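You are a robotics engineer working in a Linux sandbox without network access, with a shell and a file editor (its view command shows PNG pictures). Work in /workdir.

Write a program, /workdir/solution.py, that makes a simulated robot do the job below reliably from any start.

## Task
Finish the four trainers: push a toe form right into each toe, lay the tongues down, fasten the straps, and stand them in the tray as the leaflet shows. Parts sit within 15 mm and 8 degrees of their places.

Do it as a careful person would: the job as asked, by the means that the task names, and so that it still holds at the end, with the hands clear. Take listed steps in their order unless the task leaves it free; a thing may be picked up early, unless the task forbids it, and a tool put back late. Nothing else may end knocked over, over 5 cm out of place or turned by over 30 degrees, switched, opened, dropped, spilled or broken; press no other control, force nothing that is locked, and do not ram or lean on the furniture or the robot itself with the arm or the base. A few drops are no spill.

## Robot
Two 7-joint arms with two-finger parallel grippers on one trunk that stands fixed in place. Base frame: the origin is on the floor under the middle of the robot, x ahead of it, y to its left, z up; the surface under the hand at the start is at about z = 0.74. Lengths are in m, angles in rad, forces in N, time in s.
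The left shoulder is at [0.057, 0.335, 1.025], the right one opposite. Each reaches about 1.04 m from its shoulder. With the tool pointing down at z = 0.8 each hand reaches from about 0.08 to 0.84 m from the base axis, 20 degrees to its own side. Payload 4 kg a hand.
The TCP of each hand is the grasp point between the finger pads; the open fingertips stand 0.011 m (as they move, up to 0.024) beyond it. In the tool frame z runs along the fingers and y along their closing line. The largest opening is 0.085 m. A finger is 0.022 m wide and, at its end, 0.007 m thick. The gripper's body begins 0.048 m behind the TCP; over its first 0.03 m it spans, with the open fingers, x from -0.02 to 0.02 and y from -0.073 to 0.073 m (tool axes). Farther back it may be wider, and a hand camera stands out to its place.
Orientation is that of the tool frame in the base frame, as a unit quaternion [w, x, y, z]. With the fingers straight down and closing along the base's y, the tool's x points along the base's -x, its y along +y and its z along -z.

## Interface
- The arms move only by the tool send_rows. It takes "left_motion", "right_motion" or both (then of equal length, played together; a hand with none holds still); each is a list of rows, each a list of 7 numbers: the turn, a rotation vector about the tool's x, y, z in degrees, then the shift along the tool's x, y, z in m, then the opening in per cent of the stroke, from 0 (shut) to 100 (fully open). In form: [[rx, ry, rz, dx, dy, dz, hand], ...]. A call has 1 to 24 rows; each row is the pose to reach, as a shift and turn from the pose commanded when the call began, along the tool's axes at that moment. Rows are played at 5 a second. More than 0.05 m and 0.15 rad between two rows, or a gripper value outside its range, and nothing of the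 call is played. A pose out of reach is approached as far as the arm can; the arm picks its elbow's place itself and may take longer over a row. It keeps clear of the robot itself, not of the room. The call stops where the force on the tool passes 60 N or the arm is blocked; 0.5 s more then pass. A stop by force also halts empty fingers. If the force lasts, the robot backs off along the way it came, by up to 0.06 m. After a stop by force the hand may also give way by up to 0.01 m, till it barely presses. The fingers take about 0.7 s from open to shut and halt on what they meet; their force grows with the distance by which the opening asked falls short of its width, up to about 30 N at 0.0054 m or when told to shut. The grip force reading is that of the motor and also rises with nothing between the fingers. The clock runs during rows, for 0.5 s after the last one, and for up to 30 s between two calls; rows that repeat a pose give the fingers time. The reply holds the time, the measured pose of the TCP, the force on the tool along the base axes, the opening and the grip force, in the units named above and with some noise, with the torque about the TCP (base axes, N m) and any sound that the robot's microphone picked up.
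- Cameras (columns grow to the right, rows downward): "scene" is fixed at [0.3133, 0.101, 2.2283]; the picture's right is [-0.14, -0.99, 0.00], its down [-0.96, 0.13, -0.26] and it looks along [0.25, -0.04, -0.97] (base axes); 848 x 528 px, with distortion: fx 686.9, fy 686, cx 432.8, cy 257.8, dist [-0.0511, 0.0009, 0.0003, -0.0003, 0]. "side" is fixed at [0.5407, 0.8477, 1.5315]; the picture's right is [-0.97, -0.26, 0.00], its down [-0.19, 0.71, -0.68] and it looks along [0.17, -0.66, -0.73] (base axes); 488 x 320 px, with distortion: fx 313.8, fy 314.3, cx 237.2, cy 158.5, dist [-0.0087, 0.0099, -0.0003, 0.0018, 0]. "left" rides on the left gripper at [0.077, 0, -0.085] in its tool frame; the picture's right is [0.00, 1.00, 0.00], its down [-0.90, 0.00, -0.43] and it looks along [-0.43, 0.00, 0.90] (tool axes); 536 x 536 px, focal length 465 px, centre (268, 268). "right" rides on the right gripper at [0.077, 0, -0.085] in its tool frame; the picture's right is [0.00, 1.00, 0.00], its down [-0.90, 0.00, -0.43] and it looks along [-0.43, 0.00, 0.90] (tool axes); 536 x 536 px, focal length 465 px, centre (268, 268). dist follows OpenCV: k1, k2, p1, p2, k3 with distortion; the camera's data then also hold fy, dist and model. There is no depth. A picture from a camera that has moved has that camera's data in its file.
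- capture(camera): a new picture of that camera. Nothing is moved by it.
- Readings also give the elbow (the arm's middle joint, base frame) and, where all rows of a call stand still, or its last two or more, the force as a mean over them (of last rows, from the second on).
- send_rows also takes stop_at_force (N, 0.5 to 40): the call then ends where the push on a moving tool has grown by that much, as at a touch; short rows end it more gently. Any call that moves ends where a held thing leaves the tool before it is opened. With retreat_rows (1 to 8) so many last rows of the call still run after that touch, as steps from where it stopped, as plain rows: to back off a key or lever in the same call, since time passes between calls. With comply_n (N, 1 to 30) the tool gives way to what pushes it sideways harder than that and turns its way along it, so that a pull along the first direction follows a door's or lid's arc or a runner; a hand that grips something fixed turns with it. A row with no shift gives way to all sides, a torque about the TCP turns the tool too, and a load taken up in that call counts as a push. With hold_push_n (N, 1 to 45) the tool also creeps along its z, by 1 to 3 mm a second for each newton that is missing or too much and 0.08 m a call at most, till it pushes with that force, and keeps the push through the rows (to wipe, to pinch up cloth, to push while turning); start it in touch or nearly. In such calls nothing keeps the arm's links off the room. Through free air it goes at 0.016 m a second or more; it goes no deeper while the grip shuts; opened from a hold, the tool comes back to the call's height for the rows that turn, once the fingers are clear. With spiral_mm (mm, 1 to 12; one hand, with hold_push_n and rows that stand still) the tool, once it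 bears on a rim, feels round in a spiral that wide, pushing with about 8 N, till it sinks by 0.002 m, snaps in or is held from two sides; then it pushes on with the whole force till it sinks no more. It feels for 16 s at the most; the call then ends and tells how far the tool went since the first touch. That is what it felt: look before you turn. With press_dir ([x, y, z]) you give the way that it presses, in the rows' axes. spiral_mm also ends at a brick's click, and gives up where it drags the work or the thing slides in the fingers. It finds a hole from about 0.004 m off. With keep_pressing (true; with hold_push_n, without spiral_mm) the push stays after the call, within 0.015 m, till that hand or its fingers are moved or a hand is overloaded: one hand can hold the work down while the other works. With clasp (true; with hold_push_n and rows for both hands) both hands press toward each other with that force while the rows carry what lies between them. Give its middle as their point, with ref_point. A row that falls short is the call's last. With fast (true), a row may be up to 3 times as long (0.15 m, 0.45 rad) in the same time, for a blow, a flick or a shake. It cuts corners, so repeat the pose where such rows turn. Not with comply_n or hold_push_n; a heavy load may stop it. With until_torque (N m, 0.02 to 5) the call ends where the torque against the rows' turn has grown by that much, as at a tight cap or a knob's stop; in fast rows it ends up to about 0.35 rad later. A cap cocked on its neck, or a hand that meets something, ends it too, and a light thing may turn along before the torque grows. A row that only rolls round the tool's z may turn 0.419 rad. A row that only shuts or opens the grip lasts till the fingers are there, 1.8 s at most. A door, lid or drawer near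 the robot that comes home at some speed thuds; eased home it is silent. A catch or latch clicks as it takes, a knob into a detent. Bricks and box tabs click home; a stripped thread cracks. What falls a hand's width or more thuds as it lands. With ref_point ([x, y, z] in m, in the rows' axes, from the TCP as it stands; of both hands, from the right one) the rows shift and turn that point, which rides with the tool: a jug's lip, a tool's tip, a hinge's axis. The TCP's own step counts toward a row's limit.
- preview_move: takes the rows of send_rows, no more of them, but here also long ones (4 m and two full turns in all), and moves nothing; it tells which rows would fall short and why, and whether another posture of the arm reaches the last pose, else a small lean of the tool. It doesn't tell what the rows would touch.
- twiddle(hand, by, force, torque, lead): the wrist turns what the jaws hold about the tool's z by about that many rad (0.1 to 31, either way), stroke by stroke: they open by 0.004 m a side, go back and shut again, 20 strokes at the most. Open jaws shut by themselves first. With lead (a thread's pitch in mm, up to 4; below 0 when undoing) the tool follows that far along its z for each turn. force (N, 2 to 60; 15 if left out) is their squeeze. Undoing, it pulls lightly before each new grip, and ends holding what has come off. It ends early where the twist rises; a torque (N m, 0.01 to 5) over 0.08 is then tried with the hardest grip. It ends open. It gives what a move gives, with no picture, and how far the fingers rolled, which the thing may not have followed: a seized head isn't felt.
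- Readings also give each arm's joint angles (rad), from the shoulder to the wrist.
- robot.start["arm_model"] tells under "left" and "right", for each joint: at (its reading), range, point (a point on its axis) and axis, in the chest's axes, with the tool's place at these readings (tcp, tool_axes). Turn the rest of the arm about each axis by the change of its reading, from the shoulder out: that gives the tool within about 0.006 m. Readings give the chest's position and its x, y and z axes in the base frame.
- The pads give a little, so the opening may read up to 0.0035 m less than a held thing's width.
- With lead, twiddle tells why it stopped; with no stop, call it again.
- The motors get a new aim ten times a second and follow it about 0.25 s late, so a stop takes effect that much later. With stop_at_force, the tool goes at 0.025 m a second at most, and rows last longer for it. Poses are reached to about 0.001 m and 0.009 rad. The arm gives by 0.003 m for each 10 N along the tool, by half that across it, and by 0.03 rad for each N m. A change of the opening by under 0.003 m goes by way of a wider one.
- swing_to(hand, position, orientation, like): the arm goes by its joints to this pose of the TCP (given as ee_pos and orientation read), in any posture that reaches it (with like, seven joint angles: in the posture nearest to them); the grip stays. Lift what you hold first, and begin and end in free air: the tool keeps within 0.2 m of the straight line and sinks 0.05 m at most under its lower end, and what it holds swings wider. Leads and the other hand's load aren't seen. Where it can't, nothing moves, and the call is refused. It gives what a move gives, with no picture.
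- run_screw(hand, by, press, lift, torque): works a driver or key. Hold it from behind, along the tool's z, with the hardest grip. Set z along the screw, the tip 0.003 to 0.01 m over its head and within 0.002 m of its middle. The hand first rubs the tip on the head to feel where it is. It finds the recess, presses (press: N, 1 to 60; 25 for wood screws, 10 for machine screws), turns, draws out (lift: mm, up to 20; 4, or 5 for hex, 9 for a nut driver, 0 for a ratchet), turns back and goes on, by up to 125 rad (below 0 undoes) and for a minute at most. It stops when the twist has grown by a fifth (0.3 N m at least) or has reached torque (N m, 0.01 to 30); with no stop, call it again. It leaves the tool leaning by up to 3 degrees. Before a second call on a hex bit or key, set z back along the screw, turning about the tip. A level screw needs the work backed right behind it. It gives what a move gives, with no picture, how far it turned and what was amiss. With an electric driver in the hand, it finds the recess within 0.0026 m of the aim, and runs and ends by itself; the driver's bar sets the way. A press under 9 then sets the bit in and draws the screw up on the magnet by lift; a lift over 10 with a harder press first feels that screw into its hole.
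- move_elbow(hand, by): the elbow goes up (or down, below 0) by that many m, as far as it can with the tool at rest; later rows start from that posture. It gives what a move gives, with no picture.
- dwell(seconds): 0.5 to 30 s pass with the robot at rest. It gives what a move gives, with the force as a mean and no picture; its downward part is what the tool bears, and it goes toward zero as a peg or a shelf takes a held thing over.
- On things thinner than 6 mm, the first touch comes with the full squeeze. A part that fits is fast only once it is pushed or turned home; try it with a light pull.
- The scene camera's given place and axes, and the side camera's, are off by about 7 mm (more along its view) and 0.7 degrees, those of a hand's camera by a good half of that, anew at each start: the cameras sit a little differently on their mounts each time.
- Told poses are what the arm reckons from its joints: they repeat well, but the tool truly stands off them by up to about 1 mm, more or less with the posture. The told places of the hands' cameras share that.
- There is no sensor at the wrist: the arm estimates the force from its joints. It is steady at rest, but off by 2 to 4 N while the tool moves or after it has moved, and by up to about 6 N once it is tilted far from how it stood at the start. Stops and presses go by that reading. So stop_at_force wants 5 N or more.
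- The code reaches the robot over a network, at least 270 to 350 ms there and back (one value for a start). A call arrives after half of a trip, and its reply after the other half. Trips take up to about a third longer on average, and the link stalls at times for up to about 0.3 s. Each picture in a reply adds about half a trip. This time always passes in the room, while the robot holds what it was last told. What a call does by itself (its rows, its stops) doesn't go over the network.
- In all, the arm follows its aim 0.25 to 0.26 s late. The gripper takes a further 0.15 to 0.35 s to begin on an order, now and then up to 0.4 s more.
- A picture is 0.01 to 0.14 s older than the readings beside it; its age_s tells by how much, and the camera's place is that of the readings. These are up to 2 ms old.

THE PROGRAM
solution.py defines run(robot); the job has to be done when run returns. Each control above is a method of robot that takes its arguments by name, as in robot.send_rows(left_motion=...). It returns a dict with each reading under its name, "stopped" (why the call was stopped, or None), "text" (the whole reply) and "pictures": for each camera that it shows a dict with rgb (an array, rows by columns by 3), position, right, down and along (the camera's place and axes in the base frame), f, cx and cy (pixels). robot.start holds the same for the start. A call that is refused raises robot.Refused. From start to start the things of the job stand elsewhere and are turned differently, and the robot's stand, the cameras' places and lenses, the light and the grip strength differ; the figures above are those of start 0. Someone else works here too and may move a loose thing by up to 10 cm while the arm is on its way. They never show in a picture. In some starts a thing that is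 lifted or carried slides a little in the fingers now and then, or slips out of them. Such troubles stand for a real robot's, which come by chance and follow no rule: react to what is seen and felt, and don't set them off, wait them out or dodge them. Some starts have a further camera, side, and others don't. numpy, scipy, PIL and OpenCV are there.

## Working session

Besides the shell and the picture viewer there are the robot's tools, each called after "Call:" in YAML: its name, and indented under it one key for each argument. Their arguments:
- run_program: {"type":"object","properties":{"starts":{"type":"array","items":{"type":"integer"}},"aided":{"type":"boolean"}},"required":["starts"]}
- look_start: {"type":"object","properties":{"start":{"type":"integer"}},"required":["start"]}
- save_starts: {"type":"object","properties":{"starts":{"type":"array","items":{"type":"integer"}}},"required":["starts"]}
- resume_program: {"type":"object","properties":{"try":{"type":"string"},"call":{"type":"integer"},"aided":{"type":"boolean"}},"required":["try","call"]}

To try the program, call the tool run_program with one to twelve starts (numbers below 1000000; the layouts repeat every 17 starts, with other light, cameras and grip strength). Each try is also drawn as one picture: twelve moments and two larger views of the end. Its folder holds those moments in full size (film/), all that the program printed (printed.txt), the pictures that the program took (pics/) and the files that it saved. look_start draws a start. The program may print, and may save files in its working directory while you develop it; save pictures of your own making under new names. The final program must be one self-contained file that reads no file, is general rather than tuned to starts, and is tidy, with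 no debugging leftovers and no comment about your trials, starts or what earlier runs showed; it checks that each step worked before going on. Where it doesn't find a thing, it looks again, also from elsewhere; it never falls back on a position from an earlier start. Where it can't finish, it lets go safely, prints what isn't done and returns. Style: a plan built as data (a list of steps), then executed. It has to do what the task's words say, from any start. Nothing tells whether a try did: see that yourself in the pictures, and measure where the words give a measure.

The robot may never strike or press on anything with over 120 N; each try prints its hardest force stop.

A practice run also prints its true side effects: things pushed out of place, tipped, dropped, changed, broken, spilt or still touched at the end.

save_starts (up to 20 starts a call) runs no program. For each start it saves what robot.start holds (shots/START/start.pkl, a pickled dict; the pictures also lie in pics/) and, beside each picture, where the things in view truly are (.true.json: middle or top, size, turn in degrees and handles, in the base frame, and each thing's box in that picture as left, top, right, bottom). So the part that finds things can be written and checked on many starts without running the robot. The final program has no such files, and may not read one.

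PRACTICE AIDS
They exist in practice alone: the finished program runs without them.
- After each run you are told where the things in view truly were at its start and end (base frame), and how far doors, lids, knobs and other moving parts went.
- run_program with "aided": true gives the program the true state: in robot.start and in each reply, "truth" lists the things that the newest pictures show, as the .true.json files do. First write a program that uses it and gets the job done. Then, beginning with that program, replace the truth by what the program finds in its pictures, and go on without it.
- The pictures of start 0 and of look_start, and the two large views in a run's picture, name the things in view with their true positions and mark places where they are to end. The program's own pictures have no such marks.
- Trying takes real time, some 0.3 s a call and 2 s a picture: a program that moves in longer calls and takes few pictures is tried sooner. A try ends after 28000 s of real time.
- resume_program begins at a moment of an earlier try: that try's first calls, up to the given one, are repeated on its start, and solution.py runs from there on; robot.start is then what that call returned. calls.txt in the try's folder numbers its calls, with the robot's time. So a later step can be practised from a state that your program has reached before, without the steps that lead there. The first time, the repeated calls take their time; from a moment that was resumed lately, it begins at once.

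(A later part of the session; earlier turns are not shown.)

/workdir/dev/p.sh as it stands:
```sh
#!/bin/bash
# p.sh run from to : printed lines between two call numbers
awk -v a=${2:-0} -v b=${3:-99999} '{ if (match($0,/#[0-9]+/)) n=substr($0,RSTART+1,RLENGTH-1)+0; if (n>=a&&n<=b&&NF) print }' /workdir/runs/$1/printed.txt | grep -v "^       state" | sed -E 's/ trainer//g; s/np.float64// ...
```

Call:
run_program:
  starts: [169,175,172,100,121]
  aided: true

```text
start 169: the program ran to its end; ended at 1413 s after 600 calls; force stops 0; side effects: none; picture: runs/047_start169/film.png
truly, at the start (base frame, m): pair tray middle [0.693, 0.068, 0.752], turned -91.0 degrees; blue left trainer middle [0.684, 0.372, 0.793], turned -87.0 degrees; toe form middle [0.951, 0.55, 0.76], turned -120.0 degrees; blue right trainer middle [0.681, 0.554, 0.793], turned -56.0 degrees; toe form middle [0.883, 0.306, 0.76], turned 171.0 degrees; green left trainer middle [0.686, -0.38, 0.793], turned -78.0 degrees; toe form middle [0.939, -0.192, 0.76], turned -19.0 degrees; green right trainer middle [0.712, -0.242, 0.793], turned -88.0 degrees; toe form middle [0.979, -0.389, 0.76], turned 134.0 degrees; green right strap end middle [0.713, -0.165, 0.88], turned to 68.8 degrees (shut 0.0, open 70.0); blue left strap end middle [0.691, 0.295, 0.88], turned to 68.8 degrees (shut 0.0, open 70.0); green right inner collar middle [0.676, -0.216, 0.812], turned to -0.0 degrees (shut 0.0, open 28.0); green right strap middle [0.713, -0.183, 0.824], turned to 86.0 degrees (shut 0.0, open 88.0); green right outer collar middle [0.679, -0.273, 0.812], turned to -0.0 degrees (shut 0.0, open 28.0); blue left inner collar middle [0.651, 0.342, 0.812], turned to -0.0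 degrees (shut 0.0, open 28.0); blue left strap middle [0.69, 0.313, 0.824], turned to 86.0 degrees (shut 0.0, open 88.0)
truly, at the end (base frame, m): pair tray middle [0.693, 0.068, 0.752], turned -91.0 degrees; blue left trainer middle [0.694, 0.224, 0.798], turned -91.0 degrees; toe form middle [0.745, 0.222, 0.788], turned -89.0 degrees; blue right trainer middle [0.694, 0.12, 0.798], turned -91.0 degrees; toe form middle [0.745, 0.122, 0.788], turned -94.0 degrees; green left trainer middle [0.69, 0.018, 0.798], turned -91.0 degrees; toe form middle [0.741, 0.015, 0.788], turned -88.0 degrees; green right trainer middle [0.689, -0.085, 0.798], turned -91.0 degrees; toe form middle [0.74, -0.085, 0.788], turned -91.0 degrees; blue left outer collar middle [0.66, 0.254, 0.817], turned to -0.0 degrees (shut 0.0, open 28.0); blue left inner collar middle [0.659, 0.197, 0.817], turned to -0.0 degrees (shut 0.0, open 28.0); blue left tongue middle [0.69, 0.225, 0.825], turned to -0.0 degrees (shut 0.0, open 75.0); blue left strap end middle [0.698, 0.256, 0.816], turned to -0.0 degrees (shut 0.0, open 70.0); blue left strap middle [0.697, 0.207, 0.83], turned to -0.0 degrees (shut 0.0, open 88.0); blue right inner collar middle [0.66, 0.148, 0.817], turned to -0.0 degrees (shut 0.0, open 28.0); green right outer collar middle [0.655, -0.114, 0.817], turned to -0.0 degrees (shut 0.0, open 28.0)
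truly, parts that move: green right strap end turns from 0 (shut) to 70 (open) degrees: 68.8 at the start, -0 to 69.6 on the way, -0 at the end; blue left strap end turns from 0 (shut) to 70 (open) degrees: 68.8 at the start, -0 to 69.3 on the way, -0 at the end; green right inner collar turns from 0 (shut) to 28 (open) degrees: -0 at the start, -0 to 11.5 on the way, -0 at the end; green right strap turns from 0 (shut) to 88 (open) degrees: 86 at the start, -0 to 87 on the way, -0 at the end; green right outer collar turns from 0 (shut) to 28 (open) degrees: -0 at the start, -0 to 9.9 on the way, -0 at the end; blue left inner collar turns from 0 (shut) to 28 (open) degrees: -0 at the start, -0 to 12.1 on the way, -0 at the end; blue left strap turns from 0 (shut) to 88 (open) degrees: 86 at the start, -0 to 86.6 on the way, -0 at the end; green left outer collar turns from 0 (shut) to 28 (open) degrees: -0 at the start, -0 to 10.5 on the way, -0 at the end
 cpu 109

start 175: the program ran to its end; ended at 1554 s after 656 calls; force stops 0; side effects: none; picture: runs/047_start175/film.png
truly, at the start (base frame, m): pair tray middle [0.714, 0.081, 0.752], turned -89.0 degrees; blue left trainer middle [0.696, 0.362, 0.793], turned -86.0 degrees; toe form middle [0.977, 0.515, 0.76], turned -78.0 degrees; blue right trainer middle [0.679, 0.487, 0.793], turned -91.0 degrees; toe form middle [0.892, 0.302, 0.76], turned -179.0 degrees; green left trainer middle [0.697, -0.377, 0.793], turned -111.0 degrees; toe form middle [0.879, -0.202, 0.76], turned -4.0 degrees; green right trainer middle [0.688, -0.221, 0.793], turned -96.0 degrees; toe form middle [0.914, -0.356, 0.76], turned 147.0 degrees; blue left strap end middle [0.704, 0.286, 0.88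], turned to 68.8 degrees (shut 0.0, open 70.0); blue left inner collar middle [0.663, 0.332, 0.812], turned to -0.0 degrees (shut 0.0, open 28.0); blue left strap middle [0.703, 0.303, 0.824], turned to 86.0 degrees (shut 0.0, open 88.0); blue left outer collar middle [0.659, 0.389, 0.812], turned to -0.0 degrees (shut 0.0, open 28.0); blue left tongue middle [0.719, 0.365, 0.845], turned to 60.0 degrees (shut 0.0, open 75.0); green right strap end middle [0.7, -0.144, 0.88], turned to 68.8 degrees (shut 0.0, open 70.0); blue right outer collar middle [0.644, 0.459, 0.812], turned to -0.0 degrees (shut 0.0, open 28.0)
truly, at the end (base frame, m): pair tray middle [0.714, 0.081, 0.752], turned -89.0 degrees; blue left trainer middle [0.712, 0.236, 0.798], turned -90.0 degrees; toe form middle [0.764, 0.138, 0.788], turned -90.0 degrees; blue right trainer middle [0.712, 0.134, 0.798], turned -89.0 degrees; toe form middle [0.763, 0.235, 0.788], turned -88.0 degrees; green left trainer middle [0.713, 0.028, 0.798], turned -89.0 degrees; toe form middle [0.763, 0.028, 0.788], turned -88.0 degrees; green right trainer middle [0.715, -0.074, 0.798], turned -89.0 degrees; toe form middle [0.765, -0.072, 0.788], turned -91.0 degrees; blue left outer collar middle [0.677, 0.265, 0.817], turned to -0.0 degrees (shut 0.0, open 28.0); blue left inner collar middle [0.677, 0.208, 0.817], turned to -0.0 degrees (shut 0.0, open 28.0); blue left tongue middle [0.707, 0.237, 0.825], turned to -0.0 degrees (shut 0.0, open 75.0); blue left strap end middle [0.715, 0.269, 0.816], turned to -0.0 degrees (shut 0.0, open 70.0); blue left strap middle [0.715, 0.219, 0.83], turned to -0.0 degrees (shut 0.0, open 88.0); blue right inner collar middle [0.677, 0.162, 0.817], turned to -0.0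 degrees (shut 0.0, open 28.0); blue right strap middle [0.714, 0.152, 0.83], turned to -0.0 degrees (shut 0.0, open 88.0)
truly, parts that move: blue left strap end turns from 0 (shut) to 70 (open) degrees: 68.8 at the start, -0 to 69.9 on the way, -0 at the end; blue left inner collar turns from 0 (shut) to 28 (open) degrees: -0 at the start, -0 to 11.7 on the way, -0 at the end; blue left strap turns from 0 (shut) to 88 (open) degrees: 86 at the start, -0 to 87.3 on the way, -0 at the end; blue left outer collar turns from 0 (shut) to 28 (open) degrees: -0 at the start, -0 to 10.5 on the way, -0 at the end; blue left tongue turns from 0 (shut) to 75 (open) degrees: 60 at the start, -0 to 61.6 on the way, -0 at the end; green right strap end turns from 0 (shut) to 70 (open) degrees: 68.8 at the start, -0 to 69.2 on the way, -0 at the end; blue right outer collar turns from 0 (shut) to 28 (open) degrees: -0 at the start, -0 to 10.8 on the way, -0 at the end; green left strap end turns from 0 (shut) to 70 (open) degrees: 68.8 at the start, -0 to 69.2 on the way, -0 at the end
 cpu 127

start 172: the program ran to its end; ended at 1428 s after 591 calls; force stops 0; side effects: none; picture: runs/047_start172/film.png
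truly, at the start (base frame, m): pair tray middle [0.651, 0.089, 0.752], turned -91.0 degrees; blue left trainer middle [0.661, 0.386, 0.793], turned -87.0 degrees; toe form middle [0.848, 0.585, 0.76], turned -87.0 degrees; blue right trainer middle [0.646, 0.547, 0.793], turned -110.0 degrees; toe form middle [0.845, 0.326, 0.76], turned 178.0 degrees; green left trainer middle [0.655, -0.377, 0.793], turned -68.0 degrees; toe form middle [0.85, -0.162, 0.76], turned -3.0 degrees; green right trainer middle [0.637, -0.209, 0.793], turned -97.0 degrees; toe form middle [0.969, -0.263, 0.76], turned -88.0 degrees; blue left strap end middle [0.667, 0.309, 0.88], turned to 68.8 degrees (shut 0.0, open 70.0); blue left inner collar middle [0.627, 0.357, 0.812], turned to -0.0 degrees (shut 0.0, open 28.0); blue left strap middle [0.666, 0.327, 0.824], turned to 86.0 degrees (shut 0.0, open 88.0); blue left outer collar middle [0.624, 0.414, 0.812], turned to -0.0 degrees (shut 0.0, open 28.0); green right strap end middle [0.65, -0.133, 0.88], turned to 68.8 degrees (shut 0.0, open 70.0); blue left tongue middle [0.684, 0.388, 0.845], turned to 60.0 degrees (shut 0.0, open 75.0); green right inner collar middle [0.606, -0.177, 0.812], turned to -0.0 degrees (shut 0.0, open 28.0)
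truly, at the end (base frame, m): pair tray middle [0.651, 0.089, 0.752], turned -91.0 degrees; blue left trainer middle [0.654, 0.245, 0.798], turned -91.0 degrees; toe form middle [0.7, 0.138, 0.788], turned -91.0 degrees; blue right trainer middle [0.65, 0.141, 0.798], turned -91.0 degrees; toe form middle [0.705, 0.242, 0.788], turned -90.0 degrees; green left trainer middle [0.651, 0.037, 0.798], turned -91.0 degrees; toe form middle [0.7, -0.065, 0.788], turned -94.0 degrees; green right trainer middle [0.65, -0.066, 0.798], turned -91.0 degrees; toe form middle [0.701, 0.035, 0.788], turned -89.0 degrees; blue left outer collar middle [0.62, 0.274, 0.817], turned to -0.0 degrees (shut 0.0, open 28.0); blue left inner collar middle [0.619, 0.217, 0.817], turned to -0.0 degrees (shut 0.0, open 28.0); blue left tongue middle [0.649, 0.245, 0.825], turned to -0.0 degrees (shut 0.0, open 75.0); blue left strap middle [0.656, 0.227, 0.83], turned to -0.0 degrees (shut 0.0, open 88.0); blue left strap end middle [0.658, 0.277, 0.816], turned to -0.0 degrees (shut 0.0, open 70.0); blue right inner collar middle [0.615, 0.169, 0.817], turned to -0.0 degrees (shut 0.0, open 28.0); blue right strap middle [0.653, 0.158, 0.83], turned to -0.0 degrees (shut 0.0, open 88.0)
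truly, parts that move: blue left strap end turns from 0 (shut) to 70 (open) degrees: 68.8 at the start, -0 to 69.9 on the way, -0 at the end; blue left inner collar turns from 0 (shut) to 28 (open) degrees: -0 at the start, -0 to 11.3 on the way, -0 at the end; blue left strap turns from 0 (shut) to 88 (open) degrees: 86 at the start, -0 to 87.4 on the way, -0 at the end; blue left outer collar turns from 0 (shut) to 28 (open) degrees: -0 at the start, -0 to 10.4 on the way, -0 at the end; green right strap end turns from 0 (shut) to 70 (open) degrees: 68.8 at the start, -0 to 69.7 on the way, -0 at the end; blue left tongue turns from 0 (shut) to 75 (open) degrees: 60 at the start, -0 to 62.4 on the way, -0 at the end; green right inner collar turns from 0 (shut) to 28 (open) degrees: -0 at the start, -0 to 13 on the way, -0 at the end; green left outer collar turns from 0 (shut) to 28 (open) degrees: -0 at the start, -0 to 10 on the way, -0 at the end
 cpu 109

start 100: the program ran to its end; ended at 1419 s after 579 calls; force stops 0; side effects: none; picture: runs/047_start100/film.png
truly, at the start (base frame, m): pair tray middle [0.635, 0.075, 0.752], turned 87.0 degrees; blue left trainer middle [0.652, 0.367, 0.793], turned -84.0 degrees; toe form middle [0.965, 0.516, 0.76], turned 110.0 degrees; blue right trainer middle [0.641, 0.495, 0.793], turned -92.0 degrees; toe form middle [0.915, 0.379, 0.76], turned 84.0 degrees; green left trainer middle [0.638, -0.4, 0.793], turned -90.0 degrees; toe form middle [0.901, -0.209, 0.76], turned -125.0 degrees; green right trainer middle [0.652, -0.216, 0.793], turned -96.0 degrees; toe form middle [0.903, -0.379, 0.76], turned -138.0 degrees; green right strap end middle [0.662, -0.139, 0.88], turned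 to 68.8 degrees (shut 0.0, open 70.0); green right inner collar middle [0.62, -0.185, 0.812], turned to -0.0 degrees (shut 0.0, open 28.0); green right strap middle [0.66, -0.157, 0.824], turned to 86.0 degrees (shut 0.0, open 88.0); blue right strap end middle [0.646, 0.572, 0.88], turned to 68.8 degrees (shut 0.0, open 70.0); green right outer collar middle [0.615, -0.241, 0.812], turned to -0.0 degrees (shut 0.0, open 28.0); green right tongue middle [0.675, -0.219, 0.845], turned to 60.0 degrees (shut 0.0, open 75.0); blue right inner collar middle [0.607, 0.524, 0.812], turned to -0.0 degrees (shut 0.0, open 28.0)
truly, at the end (base frame, m): pair tray middle [0.635, 0.075, 0.752], turned 87.0 degrees; blue left trainer middle [0.626, -0.076, 0.798], turned 87.0 degrees; toe form middle [0.576, -0.073, 0.788], turned 88.0 degrees; blue right trainer middle [0.63, 0.024, 0.798], turned 87.0 degrees; toe form middle [0.58, 0.025, 0.788], turned 85.0 degrees; green left trainer middle [0.636, 0.131, 0.798], turned 88.0 degrees; toe form middle [0.592, 0.232, 0.788], turned 84.0 degrees; green right trainer middle [0.642, 0.231, 0.798], turned 87.0 degrees; toe form middle [0.585, 0.134, 0.788], turned 88.0 degrees; green right strap end middle [0.641, 0.264, 0.816], turned to -0.0 degrees (shut 0.0, open 70.0); green right strap middle [0.639, 0.214, 0.83], turned to -0.0 degrees (shut 0.0, open 88.0); green right tongue middle [0.647, 0.232, 0.825], turned to -0.0 degrees (shut 0.0, open 75.0); green right outer collar middle [0.678, 0.259, 0.817], turned to -0.0 degrees (shut 0.0, open 28.0); green left strap middle [0.634, 0.148, 0.83], turned to -0.0 degrees (shut 0.0, open 88.0); green right inner collar middle [0.676, 0.202, 0.817], turned to -0.0 degrees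 (shut 0.0, open 28.0); green left tongue middle [0.64, 0.13, 0.825], turned to -0.0 degrees (shut 0.0, open 75.0)
truly, parts that move: green right strap end turns from 0 (shut) to 70 (open) degrees: 68.8 at the start, -0 to 69.2 on the way, -0 at the end; green right inner collar turns from 0 (shut) to 28 (open) degrees: -0 at the start, -0 to 12.9 on the way, -0 at the end; green right strap turns from 0 (shut) to 88 (open) degrees: 86 at the start, -0 to 86.4 on the way, -0 at the end; blue right strap end turns from 0 (shut) to 70 (open) degrees: 68.8 at the start, -0 to 69.3 on the way, -0 at the end; green right outer collar turns from 0 (shut) to 28 (open) degrees: -0 at the start, -0 to 10.8 on the way, -0 at the end; green right tongue turns from 0 (shut) to 75 (open) degrees: 60 at the start, -0 to 60 on the way, -0 at the end; blue right inner collar turns from 0 (shut) to 28 (open) degrees: -0 at the start, -0 to 11.5 on the way, -0 at the end; green left outer collar turns from 0 (shut) to 28 (open) degrees: -0 at the start, -0 to 10.2 on the way, -0 at the end
 cpu 118

start 121: the program ran to its end; ended at 1648 s after 627 calls; force stops 0; side effects: none; picture: runs/047_start121/film.png
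truly, at the start (base frame, m): pair tray middle [0.651, 0.089, 0.752], turned -91.0 degrees; blue left trainer middle [0.661, 0.386, 0.793], turned -87.0 degrees; toe form middle [0.848, 0.585, 0.76], turned -87.0 degrees; blue right trainer middle [0.646, 0.547, 0.793], turned -110.0 degrees; toe form middle [0.846, 0.326, 0.76], turned 178.0 degrees; green left trainer middle [0.655, -0.377, 0.793], turned -68.0 degrees; toe form middle [0.85, -0.163, 0.76], turned -3.0 degrees; green right trainer middle [0.637, -0.209, 0.793], turned -97.0 degrees; toe form middle [0.969, -0.263, 0.76], turned -88.0 degrees; green right strap end middle [0.65, -0.133, 0.88], turned to 68.8 degrees (shut 0.0, open 70.0); green right inner collar middle [0.606, -0.177, 0.812], turned to -0.0 degrees (shut 0.0, open 28.0); green right tongue middle [0.661, -0.213, 0.845], turned to 60.0 degrees (shut 0.0, open 75.0); green right outer collar middle [0.599, -0.234, 0.812], turned to -0.0 degrees (shut 0.0, open 28.0); green right strap middle [0.647, -0.151, 0.824], turned to 86.0 degrees (shut 0.0, open 88.0); blue left strap end middle [0.667, 0.309, 0.88], turned to 68.8 degrees (shut 0.0, open 70.0); green left outer collar middle [0.612, -0.363, 0.812], turned to -0.0 degrees (shut 0.0, open 28.0)
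truly, at the end (base frame, m): pair tray middle [0.651, 0.089, 0.752], turned -91.0 degrees; blue left trainer middle [0.661, 0.386, 0.793], turned -87.0 degrees; toe form middle [0.807, 0.229, 0.777], turned -90.0 degrees; blue right trainer middle [0.664, 0.541, 0.793], turned -113.0 degrees; toe form middle [0.714, 0.522, 0.783], turned -110.0 degrees; green left trainer middle [0.679, -0.337, 0.793], turned -69.0 degrees; toe form middle [0.727, -0.321, 0.783], turned -68.0 degrees; green right trainer middle [0.637, -0.209, 0.793], turned -97.0 degrees; toe form middle [0.576, -0.461, 0.751], turned 91.0 degrees; blue left strap end middle [0.667, 0.309, 0.88], turned to 68.8 degrees (shut 0.0, open 70.0); blue left strap middle [0.666, 0.327, 0.824], turned to 86.0 degrees (shut 0.0, open 88.0); blue left tongue middle [0.684, 0.388, 0.845], turned to 60.0 degrees (shut 0.0, open 75.0); blue left inner collar middle [0.627, 0.357, 0.812], turned to -0.0 degrees (shut 0.0, open 28.0); blue left outer collar middle [0.625, 0.414, 0.812], turned to -0.0 degrees (shut 0.0, open 28.0); trainer leaflet middle [1.027, 0.094, 0.873], turned -90.0 degrees; blue right tongue middle [0.687, 0.53, 0.845], turned to 62.3 degrees (shut 0.0, open 75.0)
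truly, parts that move: green right strap end turns from 0 (shut) to 70 (open) degrees: 68.8 at the start, 68.8 to 68.8 on the way, 68.8 at the end; green right inner collar turns from 0 (shut) to 28 (open) degrees: -0 at the start, -0 to -0 on the way, -0 at the end; green right tongue turns from 0 (shut) to 75 (open) degrees: 60 at the start, 60 to 60 on the way, 60 at the end; green right outer collar turns from 0 (shut) to 28 (open) degrees: -0 at the start, -0 to -0 on the way, -0 at the end; green right strap turns from 0 (shut) to 88 (open) degrees: 86 at the start, 86 to 86 on the way, 86 at the end; blue left strap end turns from 0 (shut) to 70 (open) degrees: 68.8 at the start, 68.8 to 68.8 on the way, 68.8 at the end; green left outer collar turns from 0 (shut) to 28 (open) degrees: -0 at the start, -0 to 10.5 on the way, -0 at the end; blue left inner collar turns from 0 (shut) to 28 (open) degrees: -0 at the start, -0 to -0 on the way, -0 at the end
 cpu 222
```

```bash
cd /workdir && python3 dev/s.py 047 | cut -c1-900; W=175 dev/p.sh 047_start121 0 9999 | grep -v "saw\|recover$" | awk 'NR>12' | head -120
```

```text
== 100 Mgl 
  #41 I:gl P LEFT#50 ~ [right hand was stopped on its way] ?f 
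  #58 I:gl P LEFT#79 (-5,2,56 t16 y-1)s47/2.6 U (17,2,42 t2 y-1)s33/1926130857349747 U (52,-1,43 t1 y1)s1/-1926130857349747 
  #109 I:br D P ~ (-14,-2,58 t19 y-1)s54/-2.6 U (21,-2,42 t2 y-4)s30/1.3136683173472576 U (51,1,43 t1 y-3)s2/3.813668317347258 
  #179 I:bl D D P LEFT#237 (-8,2,56 t18 y0)s49/3.9000000000000004 U (17,2,42 t2 y0)s33/3 U (51,-1,43 t1 y1)s1/-2.4073869142650253 
  #268 I:gr D t P LEFT#305 (-10,-1,57 t19 y1)s50/1.3 U (7,-2,52 t12 y-2)s36/-1926130857349747 U (50,1,43 t1 y-3)s1/3.4073869142650253 T...x4 St t St St t St t St Mgr Mgr Mgl Mbl t Mbr t 
  END 579 calls 1418.6 s; cpu 118
== 121 
  #27 I:gl P LEFT#36 ~ [right hand was stopped on its way] ~ ?f 
  #44 I:gl P LEFT#53 ~ [right hand was stopped on its way] ?f Mgl X D [right hand nohold] ~ ?f H t H t U t H t E t X D LEFT#137 [right hand nohold] ~ ?f 
  #147 I:gl N N D P ~ (-5,1,56 t17 y-1)s48/2.6 U (18,2,42 t2 y0)s34/2 U (51,-1,43 t1 y1)s2/-2.4073869142650253 
  #244 I:br D LEFT#253 ~ [left hand was stopped on its way] ?f 
  #261 I:br D [form moved] 
  #271 I:br D [form moved] 
  #281 I:br D [form moved] 
  #291 I:br D [form moved] 
  #301 I:br N t ?f D [form moved] 
  #328 I:br D [form moved] 
  #338 I:br N D t P ~ (-18,4,51 t20 y0)s68/11.7 H (20,-1,42 t2 y8)s31/-9.118500624961701 U (53,2,43 t1 y3)s-1/-2.2177400449589904 
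  #420 I:gr (51,-1,43 t1 y1) Mgl t N [noway get at a toe form] 
  #443 I:gr N [form moved] 
  #455 I:gr D [form moved] 
  #467 I:gr D [form moved] 
  #479 I:gr N [form moved] 
  #492 I:gr D [form moved] 
  #504 I:gr D [form moved] 
  #516 I:gr N [form moved] 
  #529 I:gr D [form moved] 
  #541 I:gr D [form moved] 
  #553 I:gr N [noway get at a toe form] 
  #557 I:gr N D [form moved] 
  #587 I:gr D [form moved] 
  #599 I:gr N t ?f D [form moved] [form moved] [During handling of above exception, another exce] [too many setbacks] 
  END 627 calls 1647.8 s; cpu 222
== 169 
  #27 I:br N D P ~ (-16,-3,59 t20 y-1)s57/-5.2 H (-15,-2,59 t17 y-2)s57/-5.2 H (-14,-2,58 t18 y-3)s56/-7.8 U (25,-1,42 t2 y1)s25/-1.9073869142650253 U (51,1,43 t1 y-3)s1/4.407386914265025 
  #135 I:gl N P ~ (-14,2,58 t20 y1)s55/0 U (27,2,42 t1 y0)s25/2.5 U (51,-2,43 t1 y2)s1/-3.813668317347258 
  #198 I:gr N D LEFT#221 ~ [right hand was stopped on its way] ?f 
  #229 I:gr D D P ~ LEFT#283 (-19,-7,51 t19 y-3)s70/-14.299999999999999 H (21,-4,42 t2 y-10)s30/514852619340188 U (51,0,43 t1 y-1)s2/0 
  #312 I:bl N P ~ LEFT#346 (-5,-1,56 t17 y-1)s49/-3.9000000000000004 U (15,2,42 t2 y-2)s36/3.9073869142650253 U (51,-1,43 t1 y2)s1/-2.9073869142650253 T...x4 St t St t St...x3 Mgl Mgr Mbr Mbl 
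  END 600 calls 1413.0 s; cpu 109
== 172 
  #27 I:gl P LEFT#47 (-11,7,50 t17 y2)s60/11.7 H (23,4,42 t2 y10)s26/-6148526193401874 U (52,-3,43 t1 y5)s1/-8.217740044958989 U (50,-0,43 t1 y3)s3/-2.9073869142650253 
  #86 I:br D LEFT#95 ~ [left hand was stopped on its way] ?f 
  #103 I:br P LEFT#124 (-1,-1,54 t15 y1)s42/-3.9000000000000004 U (11,-2,44 t0 y2)s38/-3.9073869142650253 S (43,-4,43 t0 y1)s7/-4.907386914265025 S (50,-1,43 t1 y1)s2/-2 
  #168 I:gr N P LEFT#192 ~ [right hand was stopped on its way] ?f 
  #200 I:gr D P LEFT#237 (-9,-7,49 t16 y-4)s58/-13 H (21,-4,42 t2 y-9)s30/5.514852619340188 U (51,4,43 t1 y-6)s0/9.21774004495899 U (50,1,43 t1 y-3)s2/3.9073869142650253 
  #276 I:bl N D P (-16,2,59 t20 y1)s56/1.3 H t (-16,2,59 t18 y1)s57/2.6 H t (-15,2,58 t19 y1)s55/3.9 U (14,3,42 t2 y2)s35/09261308573497486 U (51,-1,43 t1 y1)s0/-3.3136683173472576 T...x4 t St St t St St t Mgl Mgr Mbr Mbl 
  END 591 calls 1427.7 s; cpu 109
== 175 
  #27 I:gl N D P LEFT#80 (-7,1,57 t18 y-1)s48/2.6 U (28,1,42 t1 y0)s22/1 U (50,0,43 t1 y2)s0/-1926130857349747 
  #110 I:br P LEFT#119 ~ [left hand was stopped on its way] ~ ?f 
  #127 I:br D P ~ LEFT#165 (-3,-2,55 t16 y0)s44/-3.9000000000000004 U (13,-3,42 t2 y-5)s38/3.2177400449589904 U (52,3,43 t1 y-1)s1/3.813668317347258 
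  #195 I:gr N D P ~ LEFT#246 (-8,-7,49 t16 y-2)s57/-14.299999999999999 H (20,-4,42 t2 y-10)s30/5.514852619340188 U (50,2,43 t1 y-6)s2/7.313668317347258 U (49,1,43 t1 y-2)s2/2.9073869142650253 
  #285 I:bl N...x3 D D LEFT#355 ~ [left hand was stopped on its way] ?f 
  #363 I:bl D P ~ LEFT#401 (-16,7,50 t18 y5)s65/13 H (14,4,42 t2 y10)s35/-4.618500624961701 U (52,-4,43 t1 y4)s0/-7.813668317347257 U (52,-2,43 t1 y1)s2/-3.4073869142650253 T...x3 t T St t St...x3 t Mgl t Mgr Mbr Mbl 
  END 656 calls 1554.2 s; cpu 127
toe form in the green left: the right hand was stopped on its way
#56 t159 search form
#61 t168 move_shoe green left [right cost 2.1 at [ 0.624 -0.39 0.864] yaw 22 tilt 5 roll 0]
#74 t198 extract_form green left -45
#74 t198 move_form form [right cost 10.8 at [ 0.601 -0.385 0.904] yaw 22 tilt 10 roll 0] green left
toe form in the green left: the right hand has no proper hold
 INHAND #82 t215 recover:1899 r [ 0.617 -0.377 0.866] g0.0 F[5.6, 4.7, 15.8] inhand [-66. -33. -0.] dtilt -79 dyaw -17
#84 t220 search form
#89 t228 stroke green left heel_strokes 9
 #93 send_rows stopped in row 6 (right hand): TOUCH [-1.3, 0.9, 3.2]
#96 t248 stroke green left heel_strokes 9
 #100 send_rows stopped in row 6 (right hand): TOUCH [-0.8, -0.1, 2.6]
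#103 t270 stroke green left form_pushes 12 Seat(shortfall=(80.0), skew=(3.9), lie='flat')
 #108 send_rows stopped in row 8 (right hand): TOUCH [0.9, -0.5, 1.3]
#112 t290 stroke green left heel_strokes 9
 #116 send_rows stopped in row 6 (right hand): TOUCH [1.1, -0.8, 2.9]
#119 t311 ease_form green left form_easings
 #125 send_rows stopped in row 19 (right hand): TOUCH [0.5, 0.0, 0.8]
#131 t339 extract_form green left -45
#131 t339 move_form form [right cost 10.5 at [ 0.597 -0.381 0.904] yaw 22 tilt 10 roll 0] green left
 #137 TRUE MOVE green left [ 0.652 -0.36 0.793] -> [ 0.646 -0.357 0.793] yaw -69.0 tilt 0
 #137 send_rows stopped in row 2 (right hand): the held thing left the tool; the commanded pose is now the measured one [1.0, 0.5, 0.7]
toe form in the green left: the right hand has no proper hold
 INHAND #140 t357 recover:1899 r [ 0.606 -0.378 0.855] g0.0 F[0.4, 1.4, 1.3] inhand [-84. -35. 26.] dtilt -52 dyaw 4
#142 t362 search form
#147 t370 put_form_in green left
#149 t375 nudge_form form -> (0.903,-0.186,56)[right cost 3.6 at [ 0.801 -0.141 0.821] yaw 37 tilt 26 roll 0]
 #156 TRUE MOVE toe form2 [ 0.85 -0.163 0.76 ] -> [ 0.916 -0.179 0.76 ] yaw -6.0 tilt 0
#163 t411 nudge_form form -> (0.891,-0.165,55)[right cost 1.0 at [ 0.96 -0.241 0.82 ] yaw 10 tilt 38 roll 0]
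 #170 TRUE MOVE toe form2 [ 0.918 -0.18 0.76 ] -> [ 0.888 -0.177 0.76 ] yaw -25.0 tilt 0
#177 t443 move_form form [right cost 11.0 at [ 0.884 -0.177 0.827] yaw 68 tilt 40 roll 4]
#195 t492 insert_form form green left [right cost 7.6 at [0.703 0.035 0.834] yaw 29 tilt 45 roll 0]
 INHAND #207 t523 insert_form:1939 r [ 0.642 -0.358 0.854] g47.2 F[0.9, -0.3, 0.6] inhand [ 1. -1. 1.] dtilt 23 dyaw 0
#221 t552 stroke green left form_pushes 12 Seat(shortfall=(48.0), skew=(2.6), lie='flat')
 #226 TRUE MOVE toe form2 [ 0.642 -0.358 0.796] -> [ 0.647 -0.355 0.794] yaw -70.0 tilt 15
 #227 TRUE MOVE toe form2 [ 0.647 -0.355 0.794] -> [ 0.666 -0.348 0.782] yaw -69.0 tilt 2
#231 t576 stroke green left form_pushes 12 Seat(shortfall=(34.0), skew=(2.0), lie='flat')
 #237 TRUE MOVE green left [ 0.65 -0.356 0.793] -> [ 0.659 -0.352 0.793] yaw -69.0 tilt 0
 #237 TRUE MOVE toe form2 [ 0.666 -0.348 0.782] -> [ 0.707 -0.335 0.783] yaw -68.0 tilt 1
#244 t610 put_form_in blue right
#246 t614 move_form form [left cost 10.9 at [0.851 0.585 0.83 ] yaw 3 tilt 30 roll 0]
 #253 send_rows stopped in row 19 (left hand): the held thing left the tool; the commanded pose is now the measured one [0.1, -1.2, -0.4]
 INHAND #253 t640 carry_form:1921 l [0.763 0.194 0.837] g44.6 F[0.1, -1.2, -0.4] inhand [ 42. 11. -39.] dtilt 19 dyaw 19
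toe form in the blue right: the left hand was stopped on its way
#256 t646 search form
#261 t656 put_form_in blue right
#263 t663 move_form form [left cost 6.7 at [0.817 0.201 0.829] yaw 11 tilt 10 roll 0]
toe form in the blue right: the form is not where it was
#271 t688 put_form_in blue right
#273 t695 move_form form [left cost 6.6 at [0.817 0.2 0.829] yaw 10 tilt 10 roll 0]
toe form in the blue right: the form is not where it was
#281 t721 put_form_in blue right
#283 t727 move_form form [left cost 6.7 at [0.817 0.201 0.829] yaw 12 tilt 10 roll 0]
toe form in the blue right: the form is not where it was
#291 t753 put_form_in blue right
#293 t760 move_form form [left cost 6.5 at [0.818 0.199 0.829] yaw 8 tilt 10 roll 0]
toe form in the blue right: the form is not where it was
#301 t785 put_form_in blue right
#303 t792 nudge_form form -> (0.804,0.227,9)[left cost 0.5 at [0.811 0.148 0.82 ] yaw -10 tilt 14 roll 0]
 #310 TRUE MOVE toe form0 [0.804 0.196 0.778] -> [0.803 0.227 0.778] yaw -90.0 tilt 20
 #310 send_rows stopped in row 8 (left hand): TOUCH [0.7, 0.0, 2.1]
#314 t820 search form
#320 t836 move_form form [left cost 6.5 at [0.823 0.227 0.834] yaw 1 tilt 10 roll 0]
toe form in the blue right: the form is not where it was
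#328 t860 put_form_in blue right
#330 t866 move_form form [left cost 6.5 at [0.822 0.227 0.834] yaw 1 tilt 10 roll 0]
toe form in the blue right: the form is not where it was
#338 t890 put_form_in blue right
#340 t896 nudge_form form -> (0.819,0.315,-62)[left cost 0.3 at [0.882 0.373 0.82 ] yaw -0 tilt 20 roll 0]
 #347 TRUE MOVE toe form1 [0.846 0.326 0.76 ] -> [0.819 0.317 0.76 ] yaw -156.0 tilt 0
#354 t931 move_form form [left cost 19.1 at [0.817 0.329 0.824] yaw -56 tilt 50 roll 8]
 #364 send_rows stopped in row 3 (left hand): TOUCH [0.0, 0.2, -0.1]
#372 t977 insert_form form blue right [left cost 7.9 at [0.706 0.146 0.833] yaw -33 tilt 50 roll 0]
 INHAND #384 t1006 insert_form:1939 l [0.642 0.549 0.855] g47.5 F[1.0, -0.8, 0.8] inhand [-0. 0. 0.] dtilt 10 dyaw 1
#398 t1035 stroke blue right heel_strokes 9
 #402 TRUE MOVE blue right [0.647 0.547 0.793] -> [0.653 0.545 0.793] yaw -111.0 tilt 0
 #402 TRUE MOVE toe form1 [0.631 0.557 0.791] -> [0.654 0.548 0.789] yaw -106.0 tilt 16
 #403 TRUE MOVE toe form1 [0.654 0.548 0.789] -> [0.673 0.536 0.782] yaw -104.0 tilt 2
#407 t1061 stroke blue right form_pushes 12 Seat(shortfall=(31.0), skew=(-9.118500624961701), lie='flat')
 #413 TRUE MOVE blue right [0.655 0.544 0.793] -> [0.664 0.541 0.793] yaw -113.0 tilt 0
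 #413 TRUE MOVE toe form1 [0.673 0.536 0.782] -> [0.714 0.522 0.783] yaw -110.0 tilt 1
#420 t1094 put_form_in green right
#424 t1104 move_shoe green left [right cost 0.7 at [ 0.629 -0.363 0.864] yaw 21 tilt 5 roll 0]
 #430 TRUE MOVE toe form2 [ 0.707 -0.336 0.783] -> [ 0.707 -0.336 0.79 ] yaw -68.0 tilt 1
 #431 TRUE MOVE toe form2 [ 0.707 -0.336 0.79 ] -> [ 0.726 -0.321 0.79 ] yaw -68.0 tilt 1
 #432 TRUE MOVE toe form2 [ 0.726 -0.321 0.79 ] -> [ 0.727 -0.321 0.783] yaw -68.0 tilt 1
 #432 send_rows stopped in row 3 (right hand): TOUCH [-0.3, 0.2, -0.5]
#441 t1140 nudge_form form None
toe form in the green right: found no way to get at a toe form
#443 t1146 put_form_in green right
#446 t1154 nudge_form form -> (0.812,0.257,2)[left cost 0.2 at [0.809 0.179 0.825] yaw -8 tilt 14 roll 0]
toe form in the green right: the form is not where it was
#455 t1178 put_form_in green right
#459 t1188 move_form form [left cost 6.1 at [0.821 0.228 0.834] yaw 2 tilt 10 roll 0]
toe form in the green right: the form is not where it was
#467 t1212 put_form_in green right
#471 t1221 move_form form [left cost 6.1 at [0.822 0.226 0.834] yaw 0 tilt 10 roll 0]
toe form in the green right: the form is not where it was
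#479 t1245 put_form_in green right
#483 t1255 nudge_form form -> (0.810,0.257,1)[left cost 0.3 at [0.806 0.179 0.825] yaw -8 tilt 14 roll 0]
toe form in the green right: the form is not where it was
#492 t1279 put_form_in green right
#496 t1289 move_form form [left cost 6.1 at [0.822 0.227 0.834] yaw 1 tilt 10 roll 0]
toe form in the green right: the form is not where it was
#504 t1312 put_form_in green right
#508 t1322 move_form form [left cost 6.2 at [0.823 0.227 0.834] yaw 1 tilt 10 roll 0]
toe form in the green right: the form is not where it was
#516 t1346 put_form_in green right
#520 t1356 nudge_form form -> (0.811,0.257,1)[left cost 0.2 at [0.806 0.179 0.825] yaw -8 tilt 14 roll 0]
toe form in the green right: the form is not where it was
#529 t1380 put_form_in green right
#533 t1390 move_form form [left cost 6.1 at [0.821 0.227 0.834] yaw 1 tilt 10 roll 0]
toe form in the green right: the form is not where it was
#541 t1414 put_form_in green right
#545 t1423 move_form form [left cost 6.1 at [0.822 0.226 0.834] yaw -1 tilt 10 roll 0]
toe form in the green right: the form is not where it was
#553 t1447 put_form_in green right
#555 t1453 nudge_form form None
toe form in the green right: found no way to get at a toe form
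#557 t1460 put_form_in green right
```

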